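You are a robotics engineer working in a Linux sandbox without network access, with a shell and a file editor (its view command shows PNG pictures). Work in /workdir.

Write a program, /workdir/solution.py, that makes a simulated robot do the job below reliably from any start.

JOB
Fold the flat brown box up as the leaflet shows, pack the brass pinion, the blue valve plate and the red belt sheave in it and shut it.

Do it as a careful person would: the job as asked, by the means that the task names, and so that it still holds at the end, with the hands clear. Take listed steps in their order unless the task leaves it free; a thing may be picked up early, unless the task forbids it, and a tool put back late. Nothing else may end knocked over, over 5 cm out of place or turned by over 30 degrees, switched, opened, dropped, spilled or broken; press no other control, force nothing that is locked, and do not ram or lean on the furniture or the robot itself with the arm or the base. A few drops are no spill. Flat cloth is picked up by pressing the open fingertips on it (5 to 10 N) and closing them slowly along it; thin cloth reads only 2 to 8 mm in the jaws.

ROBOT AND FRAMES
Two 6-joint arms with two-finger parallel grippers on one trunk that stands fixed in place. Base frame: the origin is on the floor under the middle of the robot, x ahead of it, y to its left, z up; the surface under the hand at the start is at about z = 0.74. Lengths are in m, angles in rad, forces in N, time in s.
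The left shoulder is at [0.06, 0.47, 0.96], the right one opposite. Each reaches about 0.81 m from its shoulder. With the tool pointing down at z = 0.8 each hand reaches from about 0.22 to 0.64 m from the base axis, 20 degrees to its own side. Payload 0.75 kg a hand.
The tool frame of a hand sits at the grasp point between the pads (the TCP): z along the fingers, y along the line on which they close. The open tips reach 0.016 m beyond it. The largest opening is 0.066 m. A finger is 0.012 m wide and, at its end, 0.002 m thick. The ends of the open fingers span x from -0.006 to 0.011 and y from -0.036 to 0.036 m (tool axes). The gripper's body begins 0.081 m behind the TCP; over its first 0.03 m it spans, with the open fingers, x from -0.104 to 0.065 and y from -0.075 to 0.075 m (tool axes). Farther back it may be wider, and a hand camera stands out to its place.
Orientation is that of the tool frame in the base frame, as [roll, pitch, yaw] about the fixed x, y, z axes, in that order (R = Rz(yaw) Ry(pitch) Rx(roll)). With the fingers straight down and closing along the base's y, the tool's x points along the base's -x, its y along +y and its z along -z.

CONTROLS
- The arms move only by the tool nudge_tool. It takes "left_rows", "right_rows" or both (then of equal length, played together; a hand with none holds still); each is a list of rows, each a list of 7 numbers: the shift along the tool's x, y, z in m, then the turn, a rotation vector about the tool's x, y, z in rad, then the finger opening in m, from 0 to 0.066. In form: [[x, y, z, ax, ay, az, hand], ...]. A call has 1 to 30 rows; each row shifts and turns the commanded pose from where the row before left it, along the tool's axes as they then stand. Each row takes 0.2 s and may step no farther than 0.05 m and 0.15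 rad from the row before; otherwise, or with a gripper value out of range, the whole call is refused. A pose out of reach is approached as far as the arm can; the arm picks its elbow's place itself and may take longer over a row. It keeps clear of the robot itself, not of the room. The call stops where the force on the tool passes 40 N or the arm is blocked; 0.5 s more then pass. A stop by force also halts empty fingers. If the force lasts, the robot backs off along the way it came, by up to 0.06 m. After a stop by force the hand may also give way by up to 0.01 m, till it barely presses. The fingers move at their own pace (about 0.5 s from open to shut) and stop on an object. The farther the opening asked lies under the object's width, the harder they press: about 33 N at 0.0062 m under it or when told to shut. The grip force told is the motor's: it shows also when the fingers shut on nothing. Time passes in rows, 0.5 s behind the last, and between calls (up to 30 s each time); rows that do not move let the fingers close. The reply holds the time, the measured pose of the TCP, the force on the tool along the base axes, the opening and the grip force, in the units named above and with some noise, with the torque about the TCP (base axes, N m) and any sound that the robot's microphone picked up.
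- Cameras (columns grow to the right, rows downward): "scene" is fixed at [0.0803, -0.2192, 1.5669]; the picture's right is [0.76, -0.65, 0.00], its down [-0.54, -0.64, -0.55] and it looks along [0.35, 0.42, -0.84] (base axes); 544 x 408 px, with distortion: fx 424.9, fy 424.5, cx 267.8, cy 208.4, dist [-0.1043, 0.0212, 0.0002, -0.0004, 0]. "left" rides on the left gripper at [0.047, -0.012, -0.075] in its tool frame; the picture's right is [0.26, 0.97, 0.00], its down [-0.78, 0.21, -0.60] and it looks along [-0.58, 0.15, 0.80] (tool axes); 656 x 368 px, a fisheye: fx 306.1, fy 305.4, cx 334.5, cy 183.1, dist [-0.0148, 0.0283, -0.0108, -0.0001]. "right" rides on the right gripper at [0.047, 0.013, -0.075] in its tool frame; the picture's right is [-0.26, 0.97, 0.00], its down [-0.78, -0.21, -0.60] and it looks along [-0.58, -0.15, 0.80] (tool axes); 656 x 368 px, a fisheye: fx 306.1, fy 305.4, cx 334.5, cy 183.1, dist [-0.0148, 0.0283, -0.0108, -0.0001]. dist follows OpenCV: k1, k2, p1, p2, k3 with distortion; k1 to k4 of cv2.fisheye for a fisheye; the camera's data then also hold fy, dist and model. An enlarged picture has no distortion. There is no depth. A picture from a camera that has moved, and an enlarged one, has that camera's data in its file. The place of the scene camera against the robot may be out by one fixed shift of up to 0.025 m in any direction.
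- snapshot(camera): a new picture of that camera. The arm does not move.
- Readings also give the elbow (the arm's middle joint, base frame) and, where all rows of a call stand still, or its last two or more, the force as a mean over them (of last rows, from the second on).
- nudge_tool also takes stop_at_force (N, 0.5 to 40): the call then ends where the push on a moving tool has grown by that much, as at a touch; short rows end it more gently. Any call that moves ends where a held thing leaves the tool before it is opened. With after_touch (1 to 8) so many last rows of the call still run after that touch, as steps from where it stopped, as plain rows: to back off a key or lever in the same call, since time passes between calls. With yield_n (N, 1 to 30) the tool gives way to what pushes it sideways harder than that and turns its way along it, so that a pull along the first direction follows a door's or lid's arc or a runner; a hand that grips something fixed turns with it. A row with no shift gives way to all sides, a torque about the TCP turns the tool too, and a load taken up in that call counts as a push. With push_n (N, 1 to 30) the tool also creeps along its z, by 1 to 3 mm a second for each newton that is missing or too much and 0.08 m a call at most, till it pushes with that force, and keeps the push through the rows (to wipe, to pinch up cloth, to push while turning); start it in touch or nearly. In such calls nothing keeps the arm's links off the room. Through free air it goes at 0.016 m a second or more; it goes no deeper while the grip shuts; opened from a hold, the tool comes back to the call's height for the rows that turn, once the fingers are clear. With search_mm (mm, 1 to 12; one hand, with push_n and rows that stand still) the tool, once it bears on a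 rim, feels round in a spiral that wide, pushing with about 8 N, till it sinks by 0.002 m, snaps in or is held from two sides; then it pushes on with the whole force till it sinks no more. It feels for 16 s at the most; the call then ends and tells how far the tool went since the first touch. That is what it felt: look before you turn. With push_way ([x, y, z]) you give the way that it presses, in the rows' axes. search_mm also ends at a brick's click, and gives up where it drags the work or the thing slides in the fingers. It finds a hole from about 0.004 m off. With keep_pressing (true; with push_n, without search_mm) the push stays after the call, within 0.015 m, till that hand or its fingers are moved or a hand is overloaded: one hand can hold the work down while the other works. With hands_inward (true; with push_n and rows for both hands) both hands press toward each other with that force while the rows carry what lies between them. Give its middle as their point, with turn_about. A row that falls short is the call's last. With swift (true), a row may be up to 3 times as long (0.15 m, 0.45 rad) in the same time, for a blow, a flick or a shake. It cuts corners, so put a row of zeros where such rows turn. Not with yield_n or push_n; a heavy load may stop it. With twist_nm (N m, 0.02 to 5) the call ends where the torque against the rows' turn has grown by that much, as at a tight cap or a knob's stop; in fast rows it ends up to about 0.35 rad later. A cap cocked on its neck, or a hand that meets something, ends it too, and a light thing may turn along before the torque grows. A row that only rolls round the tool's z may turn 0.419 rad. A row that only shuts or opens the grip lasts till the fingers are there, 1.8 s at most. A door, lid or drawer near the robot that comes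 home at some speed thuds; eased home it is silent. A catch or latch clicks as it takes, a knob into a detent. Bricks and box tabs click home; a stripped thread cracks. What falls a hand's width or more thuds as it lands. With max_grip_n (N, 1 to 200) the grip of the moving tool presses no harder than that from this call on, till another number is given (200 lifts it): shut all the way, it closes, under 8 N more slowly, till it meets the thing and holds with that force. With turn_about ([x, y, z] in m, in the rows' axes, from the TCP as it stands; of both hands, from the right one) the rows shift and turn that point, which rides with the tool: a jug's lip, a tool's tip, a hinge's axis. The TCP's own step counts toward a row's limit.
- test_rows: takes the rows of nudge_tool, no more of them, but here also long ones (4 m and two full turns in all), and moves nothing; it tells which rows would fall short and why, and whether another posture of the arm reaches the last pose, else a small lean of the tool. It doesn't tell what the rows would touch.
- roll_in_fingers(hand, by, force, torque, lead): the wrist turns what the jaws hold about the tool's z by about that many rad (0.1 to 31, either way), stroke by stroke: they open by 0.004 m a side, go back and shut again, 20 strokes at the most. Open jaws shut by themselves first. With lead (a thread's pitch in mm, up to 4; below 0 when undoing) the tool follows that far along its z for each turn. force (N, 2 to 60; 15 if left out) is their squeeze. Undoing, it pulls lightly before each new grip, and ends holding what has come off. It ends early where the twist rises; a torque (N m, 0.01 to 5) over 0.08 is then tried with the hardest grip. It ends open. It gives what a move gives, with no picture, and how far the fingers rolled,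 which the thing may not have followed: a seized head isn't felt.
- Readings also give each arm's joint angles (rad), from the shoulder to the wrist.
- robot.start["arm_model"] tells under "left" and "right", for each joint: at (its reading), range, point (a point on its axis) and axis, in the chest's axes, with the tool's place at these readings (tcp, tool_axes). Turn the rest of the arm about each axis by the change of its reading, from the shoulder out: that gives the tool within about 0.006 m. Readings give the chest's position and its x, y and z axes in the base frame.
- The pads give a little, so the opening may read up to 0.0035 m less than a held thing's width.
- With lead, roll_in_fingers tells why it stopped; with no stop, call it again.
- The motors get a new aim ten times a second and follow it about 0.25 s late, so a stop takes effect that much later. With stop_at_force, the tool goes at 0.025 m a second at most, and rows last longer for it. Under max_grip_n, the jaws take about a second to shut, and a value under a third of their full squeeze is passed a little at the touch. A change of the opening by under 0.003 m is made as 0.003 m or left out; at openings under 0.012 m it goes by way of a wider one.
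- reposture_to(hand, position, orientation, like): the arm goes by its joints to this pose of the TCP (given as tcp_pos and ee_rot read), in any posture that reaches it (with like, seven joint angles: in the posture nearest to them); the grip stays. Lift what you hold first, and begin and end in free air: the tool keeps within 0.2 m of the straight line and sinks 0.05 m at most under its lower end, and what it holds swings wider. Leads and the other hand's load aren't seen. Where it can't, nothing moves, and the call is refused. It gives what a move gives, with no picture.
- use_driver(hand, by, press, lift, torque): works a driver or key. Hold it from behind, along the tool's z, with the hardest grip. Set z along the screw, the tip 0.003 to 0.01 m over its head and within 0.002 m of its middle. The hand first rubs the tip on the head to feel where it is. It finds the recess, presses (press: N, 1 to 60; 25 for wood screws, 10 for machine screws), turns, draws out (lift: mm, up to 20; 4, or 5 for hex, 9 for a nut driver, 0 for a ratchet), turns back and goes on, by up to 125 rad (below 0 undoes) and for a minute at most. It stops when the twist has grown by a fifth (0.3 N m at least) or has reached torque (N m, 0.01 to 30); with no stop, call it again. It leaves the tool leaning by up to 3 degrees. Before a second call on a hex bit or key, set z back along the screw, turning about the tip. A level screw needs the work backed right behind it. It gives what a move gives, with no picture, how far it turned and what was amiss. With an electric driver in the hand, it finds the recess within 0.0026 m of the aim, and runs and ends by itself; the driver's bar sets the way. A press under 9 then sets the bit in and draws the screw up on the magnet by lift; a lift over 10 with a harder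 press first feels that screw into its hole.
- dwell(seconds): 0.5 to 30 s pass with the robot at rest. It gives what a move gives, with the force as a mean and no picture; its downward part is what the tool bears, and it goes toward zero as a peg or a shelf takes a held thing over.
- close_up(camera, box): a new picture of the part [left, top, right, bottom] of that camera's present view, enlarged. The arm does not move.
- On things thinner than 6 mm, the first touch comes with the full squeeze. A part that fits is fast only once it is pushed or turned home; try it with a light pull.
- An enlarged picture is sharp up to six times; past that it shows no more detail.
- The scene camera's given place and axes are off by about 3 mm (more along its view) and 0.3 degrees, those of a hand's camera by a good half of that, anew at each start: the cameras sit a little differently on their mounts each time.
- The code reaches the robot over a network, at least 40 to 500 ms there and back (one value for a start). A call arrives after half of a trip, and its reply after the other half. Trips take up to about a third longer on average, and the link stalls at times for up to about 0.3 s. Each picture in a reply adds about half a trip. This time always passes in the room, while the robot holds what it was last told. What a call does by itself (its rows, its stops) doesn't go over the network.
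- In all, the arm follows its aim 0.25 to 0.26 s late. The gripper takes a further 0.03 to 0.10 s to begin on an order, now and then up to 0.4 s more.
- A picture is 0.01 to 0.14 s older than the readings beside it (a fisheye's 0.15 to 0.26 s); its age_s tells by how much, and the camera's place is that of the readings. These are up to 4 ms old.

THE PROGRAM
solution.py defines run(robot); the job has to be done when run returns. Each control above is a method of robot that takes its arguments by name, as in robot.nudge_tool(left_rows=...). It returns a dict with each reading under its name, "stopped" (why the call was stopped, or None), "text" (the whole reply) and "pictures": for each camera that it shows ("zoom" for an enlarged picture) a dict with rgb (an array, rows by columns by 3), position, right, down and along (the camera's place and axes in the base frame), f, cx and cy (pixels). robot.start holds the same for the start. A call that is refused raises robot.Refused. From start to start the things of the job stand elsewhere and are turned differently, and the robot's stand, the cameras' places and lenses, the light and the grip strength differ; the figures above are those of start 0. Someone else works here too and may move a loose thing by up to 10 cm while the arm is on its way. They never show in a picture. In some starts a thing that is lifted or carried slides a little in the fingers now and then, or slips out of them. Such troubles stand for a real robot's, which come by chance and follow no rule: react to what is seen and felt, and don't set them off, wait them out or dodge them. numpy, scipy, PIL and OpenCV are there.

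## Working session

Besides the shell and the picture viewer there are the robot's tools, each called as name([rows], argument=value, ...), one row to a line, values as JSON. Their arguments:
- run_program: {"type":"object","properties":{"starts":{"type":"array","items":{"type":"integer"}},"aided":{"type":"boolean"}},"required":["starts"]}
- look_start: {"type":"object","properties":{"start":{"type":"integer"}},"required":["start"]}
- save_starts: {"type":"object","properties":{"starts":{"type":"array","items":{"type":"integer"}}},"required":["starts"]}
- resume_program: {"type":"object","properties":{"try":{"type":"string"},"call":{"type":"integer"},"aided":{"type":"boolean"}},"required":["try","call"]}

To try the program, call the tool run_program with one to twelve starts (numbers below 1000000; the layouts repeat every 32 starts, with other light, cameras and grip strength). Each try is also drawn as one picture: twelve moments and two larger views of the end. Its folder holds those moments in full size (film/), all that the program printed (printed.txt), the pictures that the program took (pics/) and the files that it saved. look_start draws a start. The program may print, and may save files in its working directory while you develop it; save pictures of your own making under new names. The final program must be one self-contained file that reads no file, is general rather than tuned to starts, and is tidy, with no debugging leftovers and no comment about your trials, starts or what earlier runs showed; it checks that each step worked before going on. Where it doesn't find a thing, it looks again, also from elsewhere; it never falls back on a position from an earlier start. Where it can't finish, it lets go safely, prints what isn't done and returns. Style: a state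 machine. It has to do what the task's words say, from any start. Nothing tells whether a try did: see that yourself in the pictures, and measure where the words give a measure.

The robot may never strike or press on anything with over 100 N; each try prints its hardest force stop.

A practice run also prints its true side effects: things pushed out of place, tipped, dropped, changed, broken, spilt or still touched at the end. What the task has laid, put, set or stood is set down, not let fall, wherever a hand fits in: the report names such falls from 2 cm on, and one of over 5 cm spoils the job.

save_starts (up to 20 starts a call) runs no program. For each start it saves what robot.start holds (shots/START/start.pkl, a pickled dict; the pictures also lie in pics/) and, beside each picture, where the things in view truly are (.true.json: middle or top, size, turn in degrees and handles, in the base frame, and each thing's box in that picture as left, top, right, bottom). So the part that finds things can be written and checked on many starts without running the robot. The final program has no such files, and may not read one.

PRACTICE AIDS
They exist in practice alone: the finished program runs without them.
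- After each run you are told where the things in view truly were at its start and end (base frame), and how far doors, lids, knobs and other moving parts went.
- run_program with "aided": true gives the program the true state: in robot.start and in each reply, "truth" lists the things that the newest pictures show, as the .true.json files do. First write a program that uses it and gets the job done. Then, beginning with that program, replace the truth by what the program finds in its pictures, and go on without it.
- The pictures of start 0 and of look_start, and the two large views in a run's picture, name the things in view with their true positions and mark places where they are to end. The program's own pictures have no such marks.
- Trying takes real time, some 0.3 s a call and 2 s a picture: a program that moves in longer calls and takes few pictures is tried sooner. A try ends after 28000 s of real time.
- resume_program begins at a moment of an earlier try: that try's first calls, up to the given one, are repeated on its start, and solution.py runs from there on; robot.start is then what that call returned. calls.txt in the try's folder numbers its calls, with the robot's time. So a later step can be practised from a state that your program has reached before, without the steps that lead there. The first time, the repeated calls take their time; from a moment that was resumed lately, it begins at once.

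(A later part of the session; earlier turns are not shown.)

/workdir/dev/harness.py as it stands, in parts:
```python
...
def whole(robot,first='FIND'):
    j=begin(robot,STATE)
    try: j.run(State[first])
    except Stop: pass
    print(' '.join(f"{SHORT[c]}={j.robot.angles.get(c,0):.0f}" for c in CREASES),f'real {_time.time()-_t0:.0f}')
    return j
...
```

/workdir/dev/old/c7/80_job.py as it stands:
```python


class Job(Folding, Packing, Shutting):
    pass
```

```bash
cd /workdir && cat dev/40_sight.py dev/45_parts.py
```

```text
# Sight: the box's outline in the pictures tells its place, its creases and the errors of the arms

BOX, FOLDS = slice(0, 6), slice(6, 20)
JOINTS = {"left": slice(20, 26), "right": slice(35, 41)}
SHIFT = {"left": slice(26, 29), "right": slice(41, 44)}
MOUNT = {"left": slice(29, 35), "right": slice(44, 50), "scene": slice(50, 56)}
BLUR = slice(56, 62)
AREA = np.array([[0.15, -0.55], [0.85, 0.75]])


def balanced(picture):
    """The picture without its colour cast, as told by the robot's own dark grey parts."""
    rgb = cv2.GaussianBlur(np.asarray(picture, np.float32), (0, 0), 0.7)
    bright, clipped = rgb.mean(2), rgb[..., 0] > 245
    grey = rgb[(bright > 12) & (bright < np.clip(np.percentile(bright, 30), 30, 70))]
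    grey = grey[np.ptp(grey, axis=1) < 0.45 * grey.mean(1)]
    if len(grey) > 500:
        rgb /= np.median(grey / grey.mean(1, keepdims=True), 0) ** 0.85
    red, green, blue = rgb.transpose(2, 0, 1)
    red[clipped] = np.maximum(red, green + 0.67 * (green - blue))[clipped]
    return rgb


class View:
    """A picture with the place of its camera."""

    def __init__(self, picture, camera, arm=None):
        self.picture, self.camera, self.arm = picture, camera, arm
        self.q = arm.q.copy() if arm else None
        self.told = (np.array(picture["position"]), Rotation.from_matrix(
            np.stack([picture["right"], picture["down"], picture["along"]], 1)).as_matrix())
        self.eye, self.axes = self.told
        self.rgb = balanced(picture["rgb"])
        red, green, blue = self.rgb.transpose(2, 0, 1)
        self.bright, self.warmth = self.rgb.mean(2), np.log((red + 5) / (blue + 5))
        self.yellowness = (green - blue) / np.maximum(red - blue, 1)
        self.card = (self.warmth > 0.22) & (self.warmth < 0.8) & (np.abs(self.yellowness - 0.6) < 0.25) & (self.bright > 35)
        self.table = (self.warmth < -0.04) & (self.warmth > -0.45) & (self.bright > 45)
        self.paint = {"red": (self.warmth > 0.45) & (np.abs(self.yellowness) < 0.3),
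                      "blue": (self.warmth < -0.55) & (self.bright > 15),
                      "brass": (self.warmth > 0.2) & (self.yellowness > np.interp(self.warmth, (0.5, 0.7), (0.72, 0.52)))}

    def correct(self, mount):
        """Puts the camera where the errors of its arm and of its mount say that it is."""
        self.eye, self.axes = self.told
        if self.arm:
            (read_tip, read_axes, _), (tip, axes) = self.arm.chain(self.q), self.arm.place(self.q)
            turn = axes @ read_axes.T
            self.eye, self.axes = tip + turn @ (self.eye - read_tip), turn @ self.axes
        self.eye, self.axes = self.eye + self.axes @ mount[:3], self.axes @ rotation(mount[3:])

    def project(self, points):
        x, y, z = np.moveaxis((points - self.eye) @ self.axes, -1, 0)
        model, k = self.picture.get("model"), self.picture.get("dist")
        if model == "fisheye":
            r = np.hypot(x, y) + 1e-12
            t = np.arctan2(r, z)
            scale = t * np.polyval([*k[::-1], 1], np.minimum(t, 1.4) ** 2) / r
            a, b = x * scale, y * scale
        else:
            a, b = x / np.maximum(z, 1e-3), y / np.maximum(z, 1e-3)
            if model == "radial":
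                r2 = np.minimum(a * a + b * b, 1.5)
                scale = np.polyval([k[4], k[1], k[0], 1], r2)
                a, b = (a * scale + 2 * k[2] * a * b + k[3] * (r2 + 2 * a * a),
                        b * scale + k[2] * (r2 + 2 * b * b) + 2 * k[3] * a * b)
        f = self.picture["f"]
        return np.stack([f * a + self.picture["cx"], self.picture.get("fy", f) * b + self.picture["cy"]], -1)

    def plan(self, image, height, cell, area=AREA):
        """The picture as seen from straight above on a level plane: rows along x, columns along y."""
        x, y = np.meshgrid(*(np.arange(a, b, cell) for a, b in zip(*area)), indexing="ij")
        points = np.stack([x, y, np.full(x.shape, height)], -1)
        return self.sample(image, self.project(points), 0) * (unit(points - self.eye) @ self.axes[:, 2] > 0.4)

    @staticmethod
    def sample(image, pixels, outside=np.nan):
        return map_coordinates(image.astype(np.float32), [pixels[..., 1], pixels[..., 0]], order=1, cval=outside)


def twist(about, axes):
    """What shifts along these axes and turns round them through a point do, as shifts and turns about the origin."""
    return np.block([[axes, np.cross(about, axes.T).T], [np.zeros((3, 3)), axes]])


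class Tracker:
    """A Kalman filter over the box and the errors of arms and cameras, fed with the box's edges."""

    def __init__(self, arms):
        self.arms, self.box = arms, Box()
        self.mount = {camera: np.zeros(6) for camera in MOUNT}
        spread = np.zeros(BLUR.stop)
        for hand in JOINTS:
            spread[JOINTS[hand]] = [0.012, 0.012, 0.015, 0.05, 0.05, 0.05]
            spread[SHIFT[hand]] = 0.002
            spread[MOUNT[hand]] = [0.0015] * 3 + [0.003] * 3
        spread[MOUNT["scene"]] = [0.012] * 3 + [0.005] * 3
        self.covariance = np.diag(spread ** 2)

    def forget(self, indices, spread):
        self.covariance[indices, :] = self.covariance[:, indices] = 0
        self.covariance[indices, indices] = np.square(spread)

    def loosen(self, mm=2.0, degrees=1.0):
        """The box may have slid; it lies flat on the table."""
        self.box.origin[2], self.box.axes = TABLE + HALF, rz(self.box.yaw)
        self.covariance[[0, 1, 5], [0, 1, 5]] += np.array([mm / 1000, mm / 1000, np.radians(degrees)]) ** 2
        self.forget([2, 3, 4], [0.0001, 0.001, 0.001])

    def expect(self, crease, degrees, spread):
        self.box.angle[crease] = degrees
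        self.forget([FOLDS.start + CREASES.index(crease)], [np.radians(spread)])

    def doubt(self, crease):
        index = FOLDS.start + CREASES.index(crease)
        return np.degrees(np.sqrt(self.covariance[index, index]))

    def apply(self, change):
        self.box.origin = self.box.origin + change[:3]
        self.box.axes = rotation(change[3:6]) @ self.box.axes
        for crease, turn in zip(CREASES, change[FOLDS]):
            self.box.angle[crease] += np.degrees(turn)
        for arm in self.arms.both:
            arm.offset = arm.offset + change[JOINTS[arm.name]]
            arm.shift = arm.shift + change[SHIFT[arm.name]]
        for camera in MOUNT:
            self.mount[camera] = self.mount[camera] + change[MOUNT[camera]]

    def influence(self, view, points, panels, gradient):
        """How each unknown changes a pixel measure that has this gradient at these points of the box."""
        wrench = np.c_[gradient, np.cross(points, gradient)]
        rows = np.zeros((len(points), BLUR.stop))
        rows[:, BOX] = wrench @ twist(self.box.origin, np.eye(3))
        for index, crease in enumerate(CREASES):
            _, pivot, axis, _ = PANELS[crease]
            axis = self.box.frame(crease)[0] @ [*axis, 0]
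            rows[:, FOLDS.start + index] = wrench @ np.r_[np.cross(self.box.on(crease, *pivot), axis), axis]
        rows[:, FOLDS] *= CARRIES[panels]
        rows[:, MOUNT[view.camera]] = rows[:, BLUR] = -wrench @ twist(view.eye, view.axes)
        if view.arm:
            tip, _, jacobian = view.arm.chain(view.q + view.arm.offset)
            rows[:, JOINTS[view.camera]] = -wrench @ twist(tip, np.eye(3)) @ jacobian
            rows[:, SHIFT[view.camera]] = -gradient
        return rows

    def outline(self, view):
        """The points where the box should stand against the background, and the picture's normal there."""
        frames = [self.box.frame(name) for name in NAMES]
        axes, shifts = np.array([f[0] for f in frames])[EDGE_PANEL], np.array([f[1] for f in frames])[EDGE_PANEL]
        points = np.einsum("nij,nj->ni", axes, EDGE_POINT) + shifts
        outward, face = np.einsum("nij,nj->ni", axes, EDGE_NORMAL), axes[:, :, 2]
        rays = points - view.eye
        corner = np.sign((rays * face).sum(1) * (rays * outward).sum(1))[:, None]
        points = points - corner * HALF * face
        rays = points - view.eye
        across = unit(np.cross(rays, np.cross(face, outward)))
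        across *= np.sign((across * (outward - corner * face)).sum(1))[:, None]
        margin = 3 * np.linalg.norm(rays, axis=1)[:, None] / view.picture["f"]
        free = (self.box.cast(view.eye, rays + across * margin)[0] < 0) & (rays @ view.axes[:, 2] > 0.01)
        points, across, tangent = points[free], across[free], np.cross(face, outward)[free]
        pixels = view.project(points)
        slopes = np.stack([(view.project(points + step) - pixels) * 1e5 for step in np.eye(3) / 1e5], 2)
        normal = unit(np.einsum("nij,nj->ni", slopes, tangent)[:, ::-1] * (1, -1) + 1e-9)
        gradient = np.einsum("ni,nij->nj", normal, slopes)
        sign = np.sign((gradient * across).sum(1))[:, None]
        return points, EDGE_PANEL[free], pixels, normal * sign, gradient * sign

    @staticmethod
    def edges(view, pixels, normal, reach):
        """How far along each normal the card gives way to the background, and where it does so at all."""
        steps = np.arange(-np.ceil(reach.max()) - 4, np.ceil(reach.max()) + 4.1, 0.5)
        line = pixels[:, None] + steps[None, :, None] * normal[:, None]
        contrast, card, warmth, bright = (view.sample(image, line) for image in (
            view.rgb[..., 0] - view.rgb[..., 2], view.card, view.warmth, view.bright))
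        fall = np.nan_to_num(contrast[:, 5:-7] - contrast[:, 7:-5])
        near = np.abs(steps[6:-6]) / reach[:, None]
        lit = bright[:, 12:] / (bright[:, :-12] + 1)
        behind = (warmth[:, 12:] < -0.04) & (lit > 0.3) | (warmth[:, 12:] < 0.12) & (lit > 0.55)
        fits = (card[:, :-12] > 0.5) & behind & (near <= 1)
        score = np.where(fits, fall * (1 - 0.5 * near), 0)
        each, best = np.arange(len(pixels)), np.clip(score.argmax(1), 1, score.shape[1] - 2)
        a, b, c = fall[each, best - 1], fall[each, best], fall[each, best + 1]
        return steps[6:-6][best] + 0.25 * np.clip((a - c) / (a - 2 * b + c - 1e-6), -1, 1), score[each, best] > 4

    def search(self, view, turn=180):
        """The box whose flat panels best cover the card that the picture shows, and the share that they cover."""
        cell, middle = 0.004, 85
        evidence = view.plan(view.card.astype(np.float32) - view.table, TABLE + 2 * HALF, cell).astype(np.float32)
        best = (-np.inf, None)
        for yaw in self.box.yaw + np.radians(np.arange(-turn, turn, 3)):
            flat, whole = np.zeros((2, 2 * middle + 1, 2 * middle + 1), np.uint8)
            for name in NAMES:
                corners = np.array(PANELS[name][3]) @ rz(yaw)[:2, :2].T / 1000 / cell + middle
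                lying = all(abs(self.box.angle[crease]) < 20 for crease in carried_by(name))
                for image in (flat, whole) if lying else (whole,):
                    cv2.fillPoly(image, [np.int32(corners[:, ::-1] * 16)], 1, shift=4)
            rim = cv2.dilate(flat, np.ones((9, 9))) > whole
            score = cv2.filter2D(evidence, -1, flat.astype(np.float32) - rim, borderType=cv2.BORDER_CONSTANT) / flat.sum()
            if score.max() > best[0]:
                best = score.max(), Box(*(AREA[0] + cell * np.array(np.unravel_index(score.argmax(), score.shape))), yaw)
        return best[1], best[0]

    @staticmethod
    def cover(view, box, names):
        """Where in the picture these panels are."""
        image = np.zeros(view.card.shape, np.uint8)
        for name in names:
            axes, shift = box.frame(name)
            pixels = view.project(EDGE_POINT[EDGE_PANEL == NAMES.index(name)] @ axes.T + shift)
            cv2.fillPoly(image, [np.int32(np.clip(pixels, -2000, 2000) * 16)], 1, shift=4)
        return image > 0

    def scan(self, views, guesses):
        """For each guess at some creases: by how many square mm the panels on them cover more card than table."""
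        moved = [name for name in NAMES if guesses[0].keys() & carried_by(name)]
        scores = np.zeros(len(guesses))
        for view in views:
            free = ~self.cover(view, self.box, [name for name in NAMES if name not in moved])
            pixel = 1000 * np.linalg.norm(self.box.on(moved[0], *PANELS[moved[0]][3][0]) - view.eye) / view.picture["f"]
            evidence = (view.card.astype(np.float32) - view.table) * free * pixel ** 2
            scores += [evidence[self.cover(view, self.box.copy(guess), moved)].sum() for guess in guesses]
        return scores

    def misfit(self, views):
        """The share of table among what shows where the box should be."""
        known = [name for name in NAMES if all(self.doubt(crease) < 5 for crease in carried_by(name))]
        covers = [self.cover(view, self.box, known) for view in views]
        table, card = np.sum([(view.table[on].sum(), view.card[on].sum()) for view, on in zip(views, covers)], 0)
        return table / (table + card + 1)

    def leap(self, view, seen):
        """The likeliest change of the unknowns that puts the box where a search saw it."""
        spots = [(u, v, 3) for u in (-90, 90) for v in (-120, 0, 120, 240)]
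        points, goals = (np.array([box.at(*spot) for spot in spots]) for box in (self.box, seen))
        rows, misses = [], []
        for point, goal in zip(points, goals):
            ray = unit(goal - view.eye)
            across = np.eye(3) - np.outer(ray, ray)
            rows.append(self.influence(view, np.array([point] * 3), [0] * 3, across))
            misses.append(across @ (goal - point))
        rows, misses = np.vstack(rows), np.concatenate(misses)
        gain = self.covariance @ rows.T
        return gain @ np.linalg.solve(rows @ gain + 0.008 ** 2 * np.eye(len(rows)), misses)

    def update(self, view, wide=False):
        """Fits the model to a picture. Returns how many points of its outline lie on an edge there."""
        view.correct(self.mount[view.camera])
        seen, share = self.search(view, 45) if wide else (None, 0)
        self.forget(list(range(BLUR.start, BLUR.stop)), [0.0003] * 3 + [0.0015] * 3)
        prior = self.covariance + 1e-14 * np.eye(BLUR.stop)
        information, change = np.linalg.inv(prior), self.leap(view, seen) if share > 0.2 else np.zeros(BLUR.stop)
        self.apply(change)
        for limit in (30, 30, 20, 12, 8, 5, 3, 2.5):
            view.correct(self.mount[view.camera] + change[BLUR])
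            points, panels, pixels, normal, gradient = self.outline(view)
            rows = self.influence(view, points, panels, gradient)
            reach = np.clip(3 * np.sqrt(((rows @ prior) * rows).sum(1)), 2.5, limit)
            miss, found = self.edges(view, pixels, normal, reach) if len(points) else (reach, reach < 0)
            if found.sum() < 12:
                self.apply(-change)
                return 0
            rows, miss, step = rows[found], miss[found], np.zeros(BLUR.stop)
            for floor in (max(0.5, limit / 4), max(0.5, limit / 8), 0.5, 0.5, 0.5):
                left = miss - rows @ step
                scale = max(floor, 1.5 * np.median(np.abs(left)))
                weight = 0.25 / (scale ** 2 + left ** 2)
                total = information + rows.T @ (rows * weight[:, None])
                step = np.linalg.solve(total, rows.T @ (weight * miss) - information @ change)
            self.apply(step)
            change = change + step
        self.covariance = np.linalg.inv(total)
        view.correct(self.mount[view.camera] + change[BLUR])
        return int((np.abs(miss - rows @ step) < 1.0).sum())


# The parts: outlines in m, the width that the fingers take and the place in the box in mm

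THICK = 0.018
CIRCLE = np.array([(cos(a), sin(a)) for a in range(0, 360, 15)])


class Part:
    def __init__(self, name, paint, outline, spot):
        self.name, self.paint, self.outline, self.spot = name, paint, np.array(outline), spot
        self.width, self.radius = np.ptp(self.outline[:, 1]), np.linalg.norm(self.outline, axis=1).max()
        self.round = len(outline) > 4
        self.place, self.yaw = None, 0.0

    @property
    def footprint(self):
        return self.place[:2] + self.outline @ rz(self.yaw)[:2, :2].T

    def silhouette(self, eye, middle, yaw, cell, size):
        """The part as the eye sees it, drawn round its middle on the level of its top."""
        top = self.outline @ rz(yaw)[:2, :2].T
        foot = top + (eye[:2] - middle[:2] - top) * THICK / (eye[2] - middle[2] + THICK)
        image = np.zeros((2 * size + 1, 2 * size + 1), np.uint8)
        corners = np.int32((np.vstack([top, foot])[:, ::-1] / cell + size) * 16)
        return cv2.fillConvexPoly(image, cv2.convexHull(corners), 1, shift=4)

    def fit(self, view, evidence, middle):
        """The share of the part that shows near a guess, and the place of its top's middle and its yaw there."""
        cell, size, reach = 0.001, 65, 30
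        corner = middle[:2] - (size + reach) * cell
        plan = view.plan(evidence, middle[2], cell, (corner, corner + (2 * (size + reach) + 0.5) * cell))
        inside, around = np.maximum(plan, -0.7).astype(np.float32), np.maximum(plan, 0).astype(np.float32)
        best = (-np.inf,)
        for yaw in np.radians([0] if self.round else np.arange(0, 180, 3)):
            shape = self.silhouette(view.eye, middle, yaw, cell, size)
            rim = cv2.dilate(shape, np.ones((17, 17))) - shape
            score = (cv2.matchTemplate(inside, shape.astype(np.float32), cv2.TM_CCORR)
                     - cv2.matchTemplate(around, rim.astype(np.float32), cv2.TM_CCORR)) / shape.sum()
            if score.max() > best[0]:
                peak = np.argwhere(score > score.max() - 0.01).mean(0)
                best = score.max(), middle + np.r_[(peak - reach) * cell, 0], yaw
        return best

    def find(self, view, box):
        """The best match of the part in a picture: its share, its place and its yaw."""
        paint, on_box = view.paint[self.paint], Tracker.cover(view, box, NAMES)
        evidence = np.where(paint, 1.0, -1.0 * (view.table | view.card))
        if self.paint == "brass":
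            evidence[view.card & ~paint & (cv2.dilate(np.uint8(on_box), np.ones((7, 7))) == 0)] = 0.6
        cell = 0.004
        plan = view.plan(np.maximum(evidence, 0), TABLE + THICK, cell).astype(np.float32)
        blobs = cv2.blur(plan, (11, 11)) - 1.5 * cv2.blur(plan, (31, 31))
        peaks = np.argwhere((blobs == cv2.dilate(blobs, np.ones((13, 13)))) & (blobs > 0.1))
        peaks = sorted(peaks, key=lambda peak: -blobs[tuple(peak)])[:3]
        guesses = [np.r_[AREA[0] + cell * peak, TABLE + THICK] for peak in peaks]
        for guess in guesses:
            guess[2] += 2 * HALF * (box.cast(guess, -UP[None])[0][0] >= 0)
        return max((self.fit(view, evidence, guess) for guess in guesses), key=lambda fit: fit[0], default=(0, None, 0))


def parts():
    return [Part("brass pinion", "brass", 0.0235 * CIRCLE, (-32, -28)),
            Part("blue valve plate", "blue", np.array([(33, 20), (-33, 20), (-33, -20), (33, -20)]) / 1000, (35, 0)),
            Part("red belt sheave", "red", 0.025 * CIRCLE, (-32, 30))]
```

```bash
cd /workdir && cat dev/60_pack.py dev/70_lid.py dev/80_job.py
```

```text
LEAN = 15
BODY = np.array([(x, y, -0.094) for x in (-0.034, 0.03) for y in (-0.075, 0.075)]
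                + [(0.064, y, -0.084) for y in (-0.028, 0.028)] + [(-0.118, y, -0.096) for y in (-0.022, 0.022)])
LOOKOUTS = [(0.27, -0.32), (0.28, -0.12), (0.42, -0.34), (0.36, 0.0)]
PARKING = [np.array([x, y, TABLE + THICK]) for x in np.arange(0.32, 0.57, 0.02) for y in (-0.23, -0.27, -0.31)]


def leaning(heading):
    """Tool axes that lean toward a heading and close across it."""
    return rz(heading) @ ry(-np.radians(LEAN)) @ DOWN


class Packing(Hands):
    def survey(self, *needed):
        """Finds the parts; for those needed it looks again from elsewhere."""
        missing = set(needed)
        for lookout in [None] + LOOKOUTS:
            if lookout:
                point = np.array([*lookout, TABLE + 0.2])
                self.hover(self.right, point, self.upright(self.right, point, 0), OPEN, point[2])
            self.arms.play()
            views = self.view(self.right), self.view()
            for part in self.parts:
                near, far = (part.find(view, self.box) for view in views)
                share, place, yaw = near if near[0] > min(0.7, far[0]) else far
                self.found(part, near, far)  #dev
                if share > 0.55:
                    part.place, part.yaw = place, yaw
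                    missing.discard(part)
            if not missing:
                return
        raise Trouble(f"the {missing.pop().name} is not to be seen")

    def room(self, part, points, box=True):
        """How far these points keep from the other parts and from the box."""
        outlines = [other.footprint for other in self.parts if other is not part] + ([self.box.footprint] if box else [])
        return min(-cv2.pointPolygonTest(np.float32(outline), (point[0], point[1]), True)
                   for outline in outlines for point in points)

    def grip(self, part, place):
        """The room that the handiest grip on the part would have there, and the tool's axes for it."""
        shoulder, grips = self.right.shoulder, []
        outward = np.arctan2(*(place - shoulder)[1::-1])
        for turn in np.radians(np.arange(-90, 91, 15)) if part.round else [wrap(2 * (part.yaw - outward)) / 2]:
            axes = leaning(outward + turn)
            tip = place - 0.013 * UP
            fingers = [tip + side * 0.036 * axes[:, 1] for side in (-1, 1)]
            room = min(0.572 - np.linalg.norm(tip - (HAND + TIP[2]) * axes[:, 2] - shoulder),
                       (tip + BODY @ axes.T)[:, 0].min() - 0.19,
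                       self.room(part, fingers, self.box.angle["far side"] > 45) - 0.012, 0.02)
            grips.append((room - 0.002 * abs(turn), axes))
        return max(grips, key=lambda grip: grip[0])

    def approach(self, part, axes, opening):
        """Goes over a part and tells whether it still lies there."""
        expected = part.place
        self.hover(self.right, expected - 0.075 * axes[:, 2] + 0.012 * axes[:, 0], axes, opening)
        self.survey(part)
        return np.linalg.norm(part.place - expected) < 0.015

    def back_off(self, part):
        """Rises from a part and looks where it lies now."""
        arm = self.right
        self.rise(arm)
        tip, axes = arm.target
        arm.line(tip + 0.04 * axes[:, 0] + 0.02 * UP, opening=OPEN)
        self.survey(part)

    def slide(self, part, goal):
        """Draws a part over its support with the fingertips on its top."""
        arm = self.right
        axes = self.upright(arm, part.place, 0) if part.place[0] > 0.3 else self.tool(-20, 0, 90)
        if self.approach(part, axes, 0.022):
            arm.line(part.place + 0.025 * UP)
            self.land(arm, part.place - 0.001 * UP, 8)
            self.probe('on')  #dev
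            way = (goal - part.place) * (1, 1, 0)
            arm.line(force=arm.last.force + 3 * unit(way))
            arm.line(arm.target[0] + way, pace=0.012)
            arm.wait(1)
            self.probe('slid')  #dev
            self.back_off(part)

    def handier(self, part):
        """A place near the part, with a free way to it, where it is easier to take."""
        def worth(goal):
            clear = self.room(part, np.linspace(part.place, goal, 5)[1:]) - part.radius
            return min(self.grip(part, goal)[0], 0.01) + min(clear, 0.005) - 0.05 * np.linalg.norm(goal - part.place)

        return max((part.place + far * np.array([*way, 0]) for far in (0.03, 0.06, 0.09) for way in CIRCLE), key=worth)

    def pick(self, part):
        """Tries to take a part and tells whether the fingers hold it."""
        arm = self.right
        room, axes = self.grip(part, part.place)
        if room < 0:
            self.slide(part, self.handier(part))
            return False
        if not self.approach(part, axes, OPEN):
            return False
        axes = axes if part.round else self.grip(part, part.place)[1]
        tip = part.place - 0.012 * UP + 0.002 * np.cross(axes[:, 1], UP)
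        arm.line(tip + 0.025 * UP, axes, pace=0.02)
        arm.line(tip, pace=0.008)
        arm.wait(1)
        self.probe('down')  #dev
        arm.wait(5, 0.0)
        self.arms.play()
        self.probe('shut')  #dev
        if abs(arm.opening - part.width) < 0.006:
            return True
        arm.wait(3, OPEN)
        self.back_off(part)
        return False

    def set_down(self, tip, axes, height):
        arm = self.right
        self.rise(arm, TABLE + height)
        arm.line(np.r_[tip[:2], TABLE + height], axes, pace=0.03)
        arm.line(tip + 0.015 * UP, pace=0.015)
        arm.line(tip, pace=0.005)
        arm.line(force=-3 * UP, rows=2)
        self.arms.play(carrying=True)
        self.probe('set')  #dev

    def carry(self, part, goal, heading, height):
        """Takes the part in the fingers to a place of its top's middle, or back if the way is barred."""
        arm = self.right
        tip, axes = arm.target
        try:
            self.set_down(goal + (tip[2] - part.place[2]) * UP, leaning(heading), height)
        except Trouble as trouble:
            print(f"Carrying the {part.name}: {trouble}")
            if arm.opening > part.width - 0.008:
                self.set_down(tip, axes, height)
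        arm.line(opening=part.width + 0.012, force=np.zeros(3), rows=4)
        self.back_off(part)

    def park(self, part):
        """Puts a part aside, clear of the ground that the folding takes."""
        for _ in range(8):
            if part.footprint[:, 1].max() < -0.185 and self.grip(part, part.place)[0] > 0:
                return
            if self.pick(part):
                goal = max(PARKING, key=lambda goal: min(self.room(part, [goal]), 0.07) - 0.03 * np.linalg.norm(goal - part.place))
                self.carry(part, goal, np.arctan2(*(goal - self.right.shoulder)[1::-1]), 0.04)
        raise Trouble(f"the {part.name} could not be put aside")

    def pack(self, part):
        for _ in range(8):
            u, v, _ = self.box.local(part.place)
            if np.hypot(u - part.spot[0], v - part.spot[1]) < 12:
                return
            if abs(u) < 88 and abs(v) < 72:
                self.slide(part, self.box.at(*part.spot, 21))
            elif self.pick(part):
                self.carry(part, self.box.at(*part.spot, 21), self.box.yaw + np.pi / 2, 0.07)
        raise Trouble(f"the {part.name} could not be packed")

    def clear_ground(self):
        self.stand_by(self.left)
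        self.survey(*self.parts)
        for part in sorted(self.parts, key=lambda part: part.place[1]) + self.parts:
            self.park(part)

    def pack_all(self):
        self.stand_by(self.right)
        self.look()
        self.survey(*self.parts)
        for part in self.parts * 2:
            self.pack(part)


LID_FOLDS = [("back wall", 0, 70), ("lid", -9, 60), ("back wall", 0, 70)]
SHUT, AJAR = {"back wall": 87, "lid": 92, "flap": 87}, {"back wall": 49, "lid": 45, "flap": 58}


class Shutting(Card):
    """From the tray to the shut box."""

    def hold_rim(self, x, y):
        """The right hand pins the front wall's top and slides the tray there."""
        self.pin(self.right, 0, -73, self.tool(0, 20, 0), 20, 48)
        self.shift(self.right, x, y)
        self.look(8, 3, folds=LID_FOLDS)

    def raise_back(self):
        """Gets under the lid's edge and swings it up until the back wall stands against the ears."""
        arm, holder, lean = self.left, self.right, (8, -18, 100)
        self.hover(arm, self.box.at(0, 230, 0), self.tool(*lean), OPEN)
        self.pin(holder, 0, -30, self.tool(0, 15, 0))
        self.shift(holder, 0.39, -0.01)
        self.look(8, 3, folds=LID_FOLDS)
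        if self.box.on("flap", 0, 302)[2] < TABLE + 0.014:
            flap = Flap(self.box, "back wall", 0, 225.5, self.tool(*lean), OPEN)
            self.raise_edge(arm, holder, flap, 11, 29)
            self.let_down(arm, holder, flap)
        self.pin(holder, 0, -73, self.tool(0, 32, 0), 15, 48)
        flap = Flap(self.box, "back wall", 0, 225.5, self.tool(0, -45, 90), OPEN)
        self.get_under(arm, flap, 0.204)
        for degrees in np.r_[3:20:3, 20:113:4]:
            arm.line(flap.tip(degrees, 0.2), force=1.2 * flap.spoke(degrees + 90), pace=0.03)
        arm.wait(6)
        self.probe('top')  #dev
        for degrees in range(105, 44, -10):
            arm.line(flap.tip(degrees, 0.2), force=np.zeros(3), pace=0.045)
        arm.line(flap.tip(35, 0.26), pace=0.04)
        self.tracker.expect("back wall", 46, 8)
        self.tracker.expect("lid", 15, 8)
        self.look(folds=LID_FOLDS)
        if self.box.angle["back wall"] < 25:
            raise Trouble("the back wall did not come up")

    def get_under(self, arm, flap, radius):
        """Slides the outer finger in under the lid from behind."""
        outside = flap.tip(0, 0.236) + 0.005 * UP
        self.hover(arm, outside, flap.axes, OPEN, TABLE + 0.12)
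        arm.line(outside + 0.015 * UP, pace=0.025)
        arm.line(outside, pace=0.008)
        arm.line(flap.tip(0, radius) + 0.005 * UP, pace=0.01)
        self.arms.level()

    def lay_lid(self, u, v):
        """The right hand presses the lid down on the table and holds it there."""
        arm = self.right
        angles = {crease: self.box.angle[crease] for crease in ("back wall", "lid")}
        path = [self.box.copy({crease: angle * share for crease, angle in angles.items()}).on("lid", u, v, 3)
                for share in np.linspace(1.3, 0, 3 + int(abs(sum(angles.values())) / 4))]
        self.hover(arm, path[0], self.tool(0, 26, 0), 0.0)
        for tip in path:
            arm.line(tip)
        self.probe('laid')  #dev
        self.land(arm, self.box.at(u, v, 2), 25)
        for crease in angles:
            self.tracker.expect(crease, 0, 2)

    def fold_wings(self):
        self.stand_by(self.left)
        self.hold_rim(0.41, -0.13)
        self.lay_lid(0, 140)
        self.shift(self.right, 0.425, -0.13)
        for sign in SIDES:
            lean = (-11 * sign, -28 if sign > 0 else -22, 180 + 10 * sign)
            self.hover(self.left, self.box.at(0, 280, 0), self.tool(*lean), OPEN)
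            self.hover(self.left, self.box.at(100 * sign, 195, 0), self.tool(*lean), OPEN)
            self.look(8, 3)
            self.fold_up(SIDES[sign] + " wing", 38.5, (195, lean, OPEN), (222, lean, 0.03), 87, 92, 0.15)

    def fold_flap(self):
        """The flap is left half way: its spring is what keeps the lid shut."""
        lean = (8, -18, 100)
        self.hover(self.left, self.box.at(0, 310, 0), self.tool(*lean), OPEN)
        self.arms.level()
        self.lay_lid(-25, 178)
        self.look()
        self.fold_up("flap", 37, (5, lean, OPEN), (40, (0, -26, 90), 0.024), 42, 50, 0.2)

    def on_flap(self, lid, flap, radius):
        """The place on the flap's outer face, so many mm from its crease, with the back wall upright."""
        return self.box.copy({"back wall": 90, "lid": lid, "flap": flap}).on("flap", 0, 265 + radius, -1.5)

    def swing_lid(self, arm, holder):
        """Gets one finger behind the lid and swings it over the tray, the back wall first."""
        box = self.box
        flap = Flap(box, "back wall", 0, 225.5, self.tool(0, -45, 90), OPEN)
        back, first = box.angle["back wall"], box.angle["back wall"] + box.angle["lid"]
        if first < 40:
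            self.get_under(arm, flap, 0.169)
        else:
            arm.swing(box.on("lid", 0, 243, -40) - flap.finger, flap.axes, OPEN)
        for total in np.linspace(first, 150, int((150 - first) / 5)):
            wall = np.interp(total, (first, max(120, first + 40)), (back, 90))
            spot = box.copy({"back wall": wall, "lid": total - wall}).on("lid", 0, 243, -1.5)
            arm.line(spot - flap.finger, force=box.way(0, -sin(total), cos(total)), pace=0.03)
            if total > 112 and holder.last.force.any():
                self.arms.level()
                holder.line(force=np.zeros(3), rows=2)
                holder.line(box.at(0, -90, 70))
                holder.line(box.at(0, -170, 100), pace=0.04)
                self.arms.level()
                holder.swing(box.at(0, -170, 130), self.tool(0, 22, 90), 0.036)
        arm.line(spot, opening=0.0, rows=4)
        arm.line(box.copy({"back wall": 90, "lid": 61}).on("lid", 0, 225, -1.5), self.tool(0, -60, 90))
        self.arms.level()

    def astride(self, arm, point, finger, lean, opening, push, **how):
        """Moves the front (-1) or rear (1) fingertip of a hand that opens along the box to a point."""
        across = self.box.way(0, cos(lean), sin(lean))
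        arm.line(point - finger * across * opening / 2, self.tool(0, lean, 90), opening, self.box.way(0, *push), **how)

    def tuck_flap(self, arm, other):
        """One finger bends the flap in behind the front wall, the other keeps the lid down; the other hand backs the box."""
        box, go = self.box, partial(self.astride, arm)
        go(box.at(0, -140, 135), -1, 22, 0.036, (0, 0), pace=0.03)
        self.arms.play()
        _, v, w = box.local(other.pose[0])
        lid, rest = np.degrees(np.arctan2(76.5 - v, w - 48)), box.angle["flap"]
        self.probe(f'swung {lid:.1f}')  #dev
        if lid < 54:
            raise Trouble("the lid meets something on its way down")
        go(self.on_flap(lid, rest, 19) + box.way(0, -0.01, 0.02), -1, 22, 0.036, (0, 0))
        go(self.on_flap(lid, rest, 19), -1, 22, 0.036, (0, 0), pace=0.007)
        go(self.on_flap(lid + 1, rest + 14, 19), -1, 22, 0.036, (1.2, -1), rows=4)
        self.arms.level()
        self.probe('taken')  #dev
        other.line(other.target[0] + box.way(0, 0.025, 0.01), force=np.zeros(3), rows=2)
        other.line(box.at(0, 100, 75), self.tool(0, -45, 90), pace=0.035)
        other.line(box.at(0, 95, 32), pace=0.02)
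        other.line(box.at(0, 79, 32), force=box.way(0, -2, 0), pace=0.005)
        self.arms.level()
        self.probe('stop')  #dev
        go(self.on_flap(66, 105, 19), -1, 22, 0.036, (6, -2), rows=7)
        other.line(force=box.way(0, -5, 0), rows=7)
        arm.wait(2)
        self.probe('bent')  #dev
        for lid in np.linspace(66, 77, 7)[1:]:
            go(self.on_flap(lid, 105, 19), -1, np.interp(lid, (66, 72), (22, 18)), 0.036, (6, -2))
        arm.wait(2)
        self.probe('in')  #dev
        self.arms.level()
        other.line(force=box.way(0, -1, 0), rows=3)
        for share in np.linspace(0, 1, 4):
            go(box.at(0, -29, 64), 1, 16 - 16 * share, 0.036 + 0.01 * share, (4 * (1 - share), -2))
        self.probe('free')  #dev
        go(box.at(0, -28, 48), 1, 0, 0.046, (0, -4), pace=0.004)
        go(box.at(0, -72.5, 47), -1, 6, 0.046, (0, -18), rows=4)
        arm.wait(3)
        self.probe('down')  #dev

    def shut_lid(self):
        self.stand_by(self.left)
        self.hold_rim(0.39, -0.01)
        self.swing_lid(self.left, self.right)
        for crease, angle in AJAR.items():
            self.tracker.expect(crease, self.box.angle[crease] if crease == "flap" else angle, 8)
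        self.tuck_flap(self.right, self.left)
        self.left.line(self.box.at(0, 110, 45), force=np.zeros(3))
        self.stand_by(self.left, self.right)
        self.left.wait(10)
        self.arms.play()
        views = [self.overview(self.box.at(0, 30, 60), 0.2), self.view(self.left), self.view(self.right)]
        guesses = [{**SHUT, "lid": lid} for lid in range(92, 70, -4)] + [AJAR]
        scores = self.tracker.scan(views, guesses)
        self.note('shut', np.round(scores - scores.max()))  #dev
        seen = guesses[np.argmax(scores > scores.max() - 300)]
        for crease, angle in seen.items():
            self.tracker.expect(crease, angle, 4)
        if seen["lid"] < 88:
            raise Trouble("the lid did not stay down")


class State(Enum):
    FIND = "find the box"
    CLEAR = "put the parts aside"
    PLACE = "slide the box into reach"
    FAR_SIDE = "fold up the far side"
    NEAR_SIDE = "fold up the near side"
    BACK_EARS = "turn in the back ears"
    FRONT_EARS = "turn in the front ears"
    FRONT_WALL = "roll the front wall over the ears"
    BACK_WALL = "raise the back wall"
    PACK = "pack the three parts"
    WINGS = "fold the lid's wings"
    FLAP = "fold the lid's flap"
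    SHUT = "shut the lid"
    DONE = "done"


ORDER = list(State)
TRIES = 4


class Job(Folding, Packing, Shutting):
    """The state machine. A step that has checked its work leads to the next state; one in trouble is done again."""

    def find_box(self):
        """Finds the blank, then learns the errors of the arms by looking at it from several postures."""
        box, share = self.tracker.search(self.scene)
        self.note('share', share)  #dev
        if share < 0.4:
            self.stand_by(self.left, self.right)
            self.arms.play()
            box, share = max((self.tracker.search(self.view(arm)) for arm in (None, *self.arms.both)), key=lambda x: x[1])
        if share < 0.25:
            raise Trouble("the box is not to be seen")
        self.tracker.box = box
        self.tracker.loosen(30, 4)
        for lean, spin, height in ((0, 0, 0.20), (40, -80, 0.10), (15, 80, 0.12), (45, 20, 0.09)):
            for arm in self.arms.both:
                axes = rz(-arm.side * (1.0 + lean / 80)) @ ry(-np.radians(lean)) @ DOWN @ rz(np.radians(spin))
                arm.swing(np.array([0.38, 0.08 + 0.14 * arm.side, TABLE + height]), axes)
            self.look(0, 0, wide=True)

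    def step(self, state):
        return {State.FIND: self.find_box,
                State.CLEAR: self.clear_ground,
                State.PLACE: partial(self.line_up, 0.385, 0.09),
                State.FAR_SIDE: partial(self.fold_side, 1),
                State.NEAR_SIDE: partial(self.fold_side, -1),
                State.BACK_EARS: partial(self.fold_ears, "back"),
                State.FRONT_EARS: partial(self.fold_ears, "front"),
                State.FRONT_WALL: self.fold_front,
                State.BACK_WALL: self.raise_back,
                State.PACK: self.pack_all,
                State.WINGS: self.fold_wings,
                State.FLAP: self.fold_flap,
                State.SHUT: self.shut_lid}[state]

    def let_go(self):
        """Takes both hands off the work and looks at it afresh."""
        for _ in range(3):
            with suppress(Trouble, self.robot.Refused):
                for arm in self.arms.both:
                    arm.steps = []
                self.stand_by(self.left, self.right)
                self.look(10, 5)
                return

    def run(self, state=State.FIND):
        troubles = Counter()
        while state is not State.DONE and troubles[state] < TRIES:
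            self.entered(state)  #dev
            try:
                self.step(state)()
                state = ORDER[ORDER.index(state) + 1]
            except (Trouble, self.robot.Refused) as trouble:
                print(f"Trying to {state.value}: {trouble}")
                troubles[state] += 1
                self.let_go()
        left = [later.value for later in ORDER[ORDER.index(state):-1]]
        print("Not done: " + ", ".join(left) if left else "The box is folded, packed and shut.")
```

```bash
cd /workdir && cat dev/harness.py dev/dbg.py dev/mk dev/out dev/dry.py
```

```text
class Counted:
    angles={}; seen={}; things={}
    def __init__(s, robot, n=0): s._r=robot; s.start=robot.start; s.Refused=robot.Refused; s.n=n
    def __getattr__(s,k):
        f=getattr(s._r,k)
        def g(**kw):
            s.n+=1; r=f(**kw); s.angles.update(true_angles(r)); s.things.update(truth(r))
            if 'flat brown box' in truth(r): s.seen['truth']=r['truth']
            if 'clock' in r: s.seen['clock']=r['clock']
            if r.get('heard'): log('   HEARD',s.n,r['heard'])
            return r
        return g
import builtins, time as _time
VERBOSE=False; STOP=None; _t0=_time.time()
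def log(*a):
    with open('log.txt','a') as f: builtins.print(*a,file=f)
    if VERBOSE: builtins.print(*a)
def print(*a,**k):
    with open('log.txt','a') as f: builtins.print('!!',*a,file=f)
    builtins.print(*[str(x)[:170] for x in a])
class Stop(BaseException): pass
def save(job,name):
    job.arms.play()
    r=job.robot; rep=job.arms.reply; job.arms.reply={k:v for k,v in rep.items() if k!='pictures'}
    def flat(o): return {k:v for k,v in o.__dict__.items() if k not in ('robot','arms','left','right','both','tracker','box','scene','parts','views')}
    pickle.dump(dict(n=r.n,parts=[(p.place,p.yaw) for p in job.parts],scene={k:v for k,v in job.scene.picture.items() if k!='rgb'},job=flat(job),arms=flat(job.arms),tracker=flat(job.tracker),box=flat(job.box),angles=dict(r.angles),left={**flat(job.left),'done':tuple(job.left.done)},right={**flat(job.right),'done':tuple(job.right.done)}),open(f'state_{r.n}_{name}.pkl','wb'))
    log(f'## call {r.n} {name} real {_time.time()-_t0:.0f}')
def entered(job,state):
    save(job,state.name)
    if state.name==STOP: raise Stop
Hands.entered=entered; Hands.note=lambda s,*a: log('  ',*a)
def begin(robot,state=None):
    C=Counted(robot)
    if state:
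        import base64; S=pickle.loads(base64.b64decode(state)); C.n=S['n']; C.angles.update(S.get('angles',{}))
        C.start={**S['arms']['reply'],'pictures':{'scene':{**S['scene'],'rgb':np.zeros((408,544,3),np.uint8)}}}
    job=Job(C)
    if state:
        for k,o in dict(job=job,arms=job.arms,left=job.left,right=job.right,tracker=job.tracker,box=job.box).items(): o.__dict__.update(S[k])
        for a in job.arms.both: a.done=Step(*a.done)
        for p,x in zip(job.parts,S.get('parts',[])): p.place,p.yaw=x
    return job
def whole(robot,first='FIND'):
    j=begin(robot,STATE)
    try: j.run(State[first])
    except Stop: pass
    print(' '.join(f"{SHORT[c]}={j.robot.angles.get(c,0):.0f}" for c in CREASES),f'real {_time.time()-_t0:.0f}')
    return j
def rep(job,tag,*arms):
    log('  ',tag,tdiff(job.arms.reply),*[f"| {a.name[0]} {np.round(job.box.local(a.pose[0])).astype(int)} e{np.round(job.box.axes.T@(a.pose[0]-a.target[0])*1000).astype(int)} F{np.round(job.box.axes.T@a.force).astype(int)} g{a.opening*1000:.1f}".replace('  ',' ').replace('[ ','[') for a in arms])
def zoom(job,name,size=0.13,at=(0,0,20)):
    im=job.overview(job.box.at(*at),size).picture['rgb']; cv2.imwrite(f'z_{job.robot.n:03d}_{name}.png',np.asarray(im)[...,::-1])
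def err(job):
    r=job.robot.seen; B=truth(r).get('flat brown box'); b=job.box
    s=f"t={r.get('clock',0):.0f} "
    if B: s+=f"d{np.round((b.origin[:2]-B['centre'][:2])*1000).astype(int)}{np.degrees(b.yaw)-B['yaw']:.0f} @{B['centre'][:2]}{B['yaw']:.0f}"+(f" TILT{B['tilt']}" if B['tilt'] else '')
    else: s+=f"est@{np.round(b.origin[:2],3)}{np.degrees(b.yaw):.0f}"
    for c,a in b.angle.items():
        t=job.robot.angles.get(c,0); was=job.said.get(c,(0,0))
        if abs(a-was[1])>=2 or abs(t-was[0])>=2: s+=f" {SHORT[c]}={t:.0f}/{a:.0f}"+(f"({job.tracker.doubt(c):.0f})" if job.tracker.doubt(c)>2.5 else ''); job.said[c]=t,a
    return s
_look=Hands.look
def look(self,*a,**k):
    n=self.robot.n; views=_look(self,*a,**k)
    ims=[draw(self.tracker,v) for v in views]; ims=[cv2.resize(i,(int(i.shape[1]*400/i.shape[0]),400),interpolation=cv2.INTER_AREA) for i in ims]
    cv2.imwrite(f'd_{self.robot.n:03d}.jpg',np.hstack(ims)[...,::-1])
    if not isinstance(next(iter(self.__dict__.setdefault('said',{}).values()),()),tuple): self.said={}
    log(f'look {self.robot.n}',self.fits,f'm{self.misfit:.2f}',err(self)); return views
Hands.look=look
def probe(self,tag):
    if PROBE is True or str(tag).split()[0] in PROBE or not any(a.steps for a in self.arms.both):
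        self.arms.play(); rep(self,tag,*([a for a in self.arms.both if a.done.force[2]>-14 and a.target[0][2]<TABLE+0.19] or self.arms.both))
Hands.probe=probe; PROBE=[]
_told={}
def tdiff(r):
    B=truth(r).get('flat brown box',{}); now={SHORT[c]:round(a) for c,a in true_angles(r).items()}
    now={k:v for k,v in now.items() if abs(_told.get(k,0)-v)>=2}
    if B and (B['tilt'] or np.hypot(*np.subtract(B['centre'][:2],_told.get('xy',(0,0))))>0.0025): now['@']=f"{B['centre'][:2]}{B['yaw']:.0f}"+(f"T{B['tilt']}" if B['tilt'] else ''); _told['xy']=B['centre'][:2]
    _told.update(now); return ' '.join(f'{k}={v}' for k,v in now.items())
def halted(self,moving,stop): log('   HALT',stop[:40],[(a.name,np.round(a.force).tolist(),round(a.opening*1000,1)) for a in self.both])
Arms.halted=halted
def found(self,part,near,far):
    T=self.robot.things.get(part.name)
    def f(x): return f"{x[0]:.2f}"+('' if x[1] is None or x[0]<0.5 else f"{np.round((x[1][:2]-T['centre'][:2])*1000).astype(int)}"+('' if part.round else f"{(np.degrees(x[2])-T['yaw']+90)%180-90:.0f}") if T else f"{np.round(x[1][:2],3)}")
    self.__dict__.setdefault('ftxt',[]).append(f"{part.paint} {T['centre'][:2] if T else ''} {f(near)} {f(far)}")
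    if part is self.parts[-1]: log('  seen',self.robot.n,' | '.join(self.__dict__.pop('ftxt')))
Hands.found=found


import pickle
np.set_printoptions(precision=3, suppress=True, linewidth=200)
TN = {'far side':'right side','near side':'left side','far front ear':'right front ear','near front ear':'left front ear','far back ear':'right back ear','near back ear':'left back ear','far wing':'right lid wing','near wing':'left lid wing','flap':'lid flap'}
SHORT = dict(zip(CREASES,'fS nS fFE nFE fBE nBE FW WT IW BW L fW nW FL'.split()))
def truth(r): return {t['name'].replace('flat brown box ',''):t for t in r.get('truth',[])}
def true_angles(r):
    T=truth(r); return {c:T[TN.get(c,c)]['now'] for c in CREASES if TN.get(c,c) in T}
def tline(r,all=False):
    B=truth(r).get('flat brown box',{})
    return f"t={r['clock']:.0f} {B.get('centre')} y{B.get('yaw')} t{B.get('tilt')} "+' '.join(f"{SHORT[c]}={a:.0f}" for c,a in true_angles(r).items() if all or abs(a)>=0.5)
def draw(tr,view,name=None):
    im=np.ascontiguousarray(view.picture['rgb']).copy(); im=cv2.resize(im,None,fx=2,fy=2,interpolation=cv2.INTER_CUBIC)
    _,_,px,_,_=tr.outline(view)
    for p in px: cv2.circle(im,tuple(np.int32(np.clip((p*2+0.5)*4,-1e5,1e5))),4,(255,0,0),-1,cv2.LINE_AA,2)
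    if name: cv2.imwrite(name,im[...,::-1])
    return im
#!/bin/bash
# dev/mk [state.pkl] < experiment
cd /workdir; (cat dev/[1-8]*.py dev/dbg.py dev/harness.py; if [ -n "$1" ]; then echo "STATE='$(base64 -w0 $1)'"; else echo STATE=None; fi; cat -) > solution.py; python3 -m py_compile solution.py
#!/bin/bash
# dev/out [run] [from-pattern] [cols]
d=$(ls -d /workdir/runs/${1}* | tail -1); sed -n "/${2:-.}/,\$p" $d/log.txt | cut -c1-${3:-200}
# offline walk-through with clearance figures
exec(open('/workdir/dev/load.py').read())
import pickle
class Dry(Job):
    verbose=True
    def look(self,*a,**k): self.arms.play(); return [99]*3
def _play(self,**o):
    import inspect
    who=[f.function for f in inspect.stack()[1:4] if f.function not in ('look','<module>')]
    if not any(a.steps for a in self.both): return
    n=max(len(a.steps) for a in self.both); self.level(); box=self.job.box
    gap=(1e9,0); body={a.name:(1e9,'') for a in self.both}; q3={a.name:9 for a in self.both}; q5=dict(q3); dq=dict.fromkeys(q3,0); xm=dict(q3); xx=dict.fromkeys(q3,0); last=None
    for i,st in enumerate(zip(*[a.steps for a in self.both])):
        if last is not None and all(np.allclose(s.q,l.q) for s,l in zip(st,last)): continue
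        C=[]
        for k,(a,s) in enumerate(zip(self.both,st)):
            c=cloud(*a.place(s.q),s.opening); C.append(np.vstack(c)[::3]); P=c[2][::2]
            g={SHORT.get(k,k):v for k,v in panel_gap(box,P[P[:,2]<TABLE+0.26]).items()} if (P[:,2]<TABLE+0.26).any() else {}; g['table']=(P[:,2].min()-TABLE)*1000
            m=min(g,key=g.get); body[a.name]=min(body[a.name],(g[m],f'{m}@{i}'))
            q3[a.name]=min(q3[a.name],s.q[2]); q5[a.name]=min(q5[a.name],abs(s.q[4])); low=C[-1][C[-1][:,2]<0.875]
            if len(low): xm[a.name]=min(xm[a.name],low[:,0].min()); xx[a.name]=max(xx[a.name],low[:,0].max())
            if last is not None: dq[a.name]=max(dq[a.name],np.abs(s.q-last[k].q).max())
        gap=min(gap,(cKDTree(C[0]).query(C[1])[0].min()*1000,i)); last=st
    print(f"{'/'.join(who[:2]):28s} n={n:3d} gap={gap[0]:.0f}@{gap[1]} "+' | '.join(f"{a.name[0]}: body {body[a.name][0]:.0f} {body[a.name][1]} q3 {q3[a.name]:.2f} q5 {q5[a.name]:.2f} dq {dq[a.name]:.2f} x {xm[a.name]:.2f}..{xx[a.name]:.2f} q456 {np.round(a.steps[-1].q[3:],1)}" for a in self.both))
    for a in self.both: a.done=a.steps[-1]; a.q=a.done.q.copy(); a.opening=a.done.opening; a.steps=[]

Arms.play=_play
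def dry(x,y,yaw=0,angles={}):
    job=Dry(Fake(pickle.load(open('/workdir/shots/8/start.pkl','rb')))); job.arms.job=job; job.tracker.box=Box(x,y,np.radians(yaw)).copy(angles); return job
Dry.probe=lambda s,t:None
Dry.note=Dry.found=lambda s,*a:None
```

```bash
cd /workdir && dev/mk <<'E'
PROBE=['lifted','peak','kinked','rolled','top','in','down']
def run(robot): whole(robot)
E
nproc; df -h /workdir | tail -1
```

```text
2
/dev/vda        252G  1.7G   80G   3% /
```

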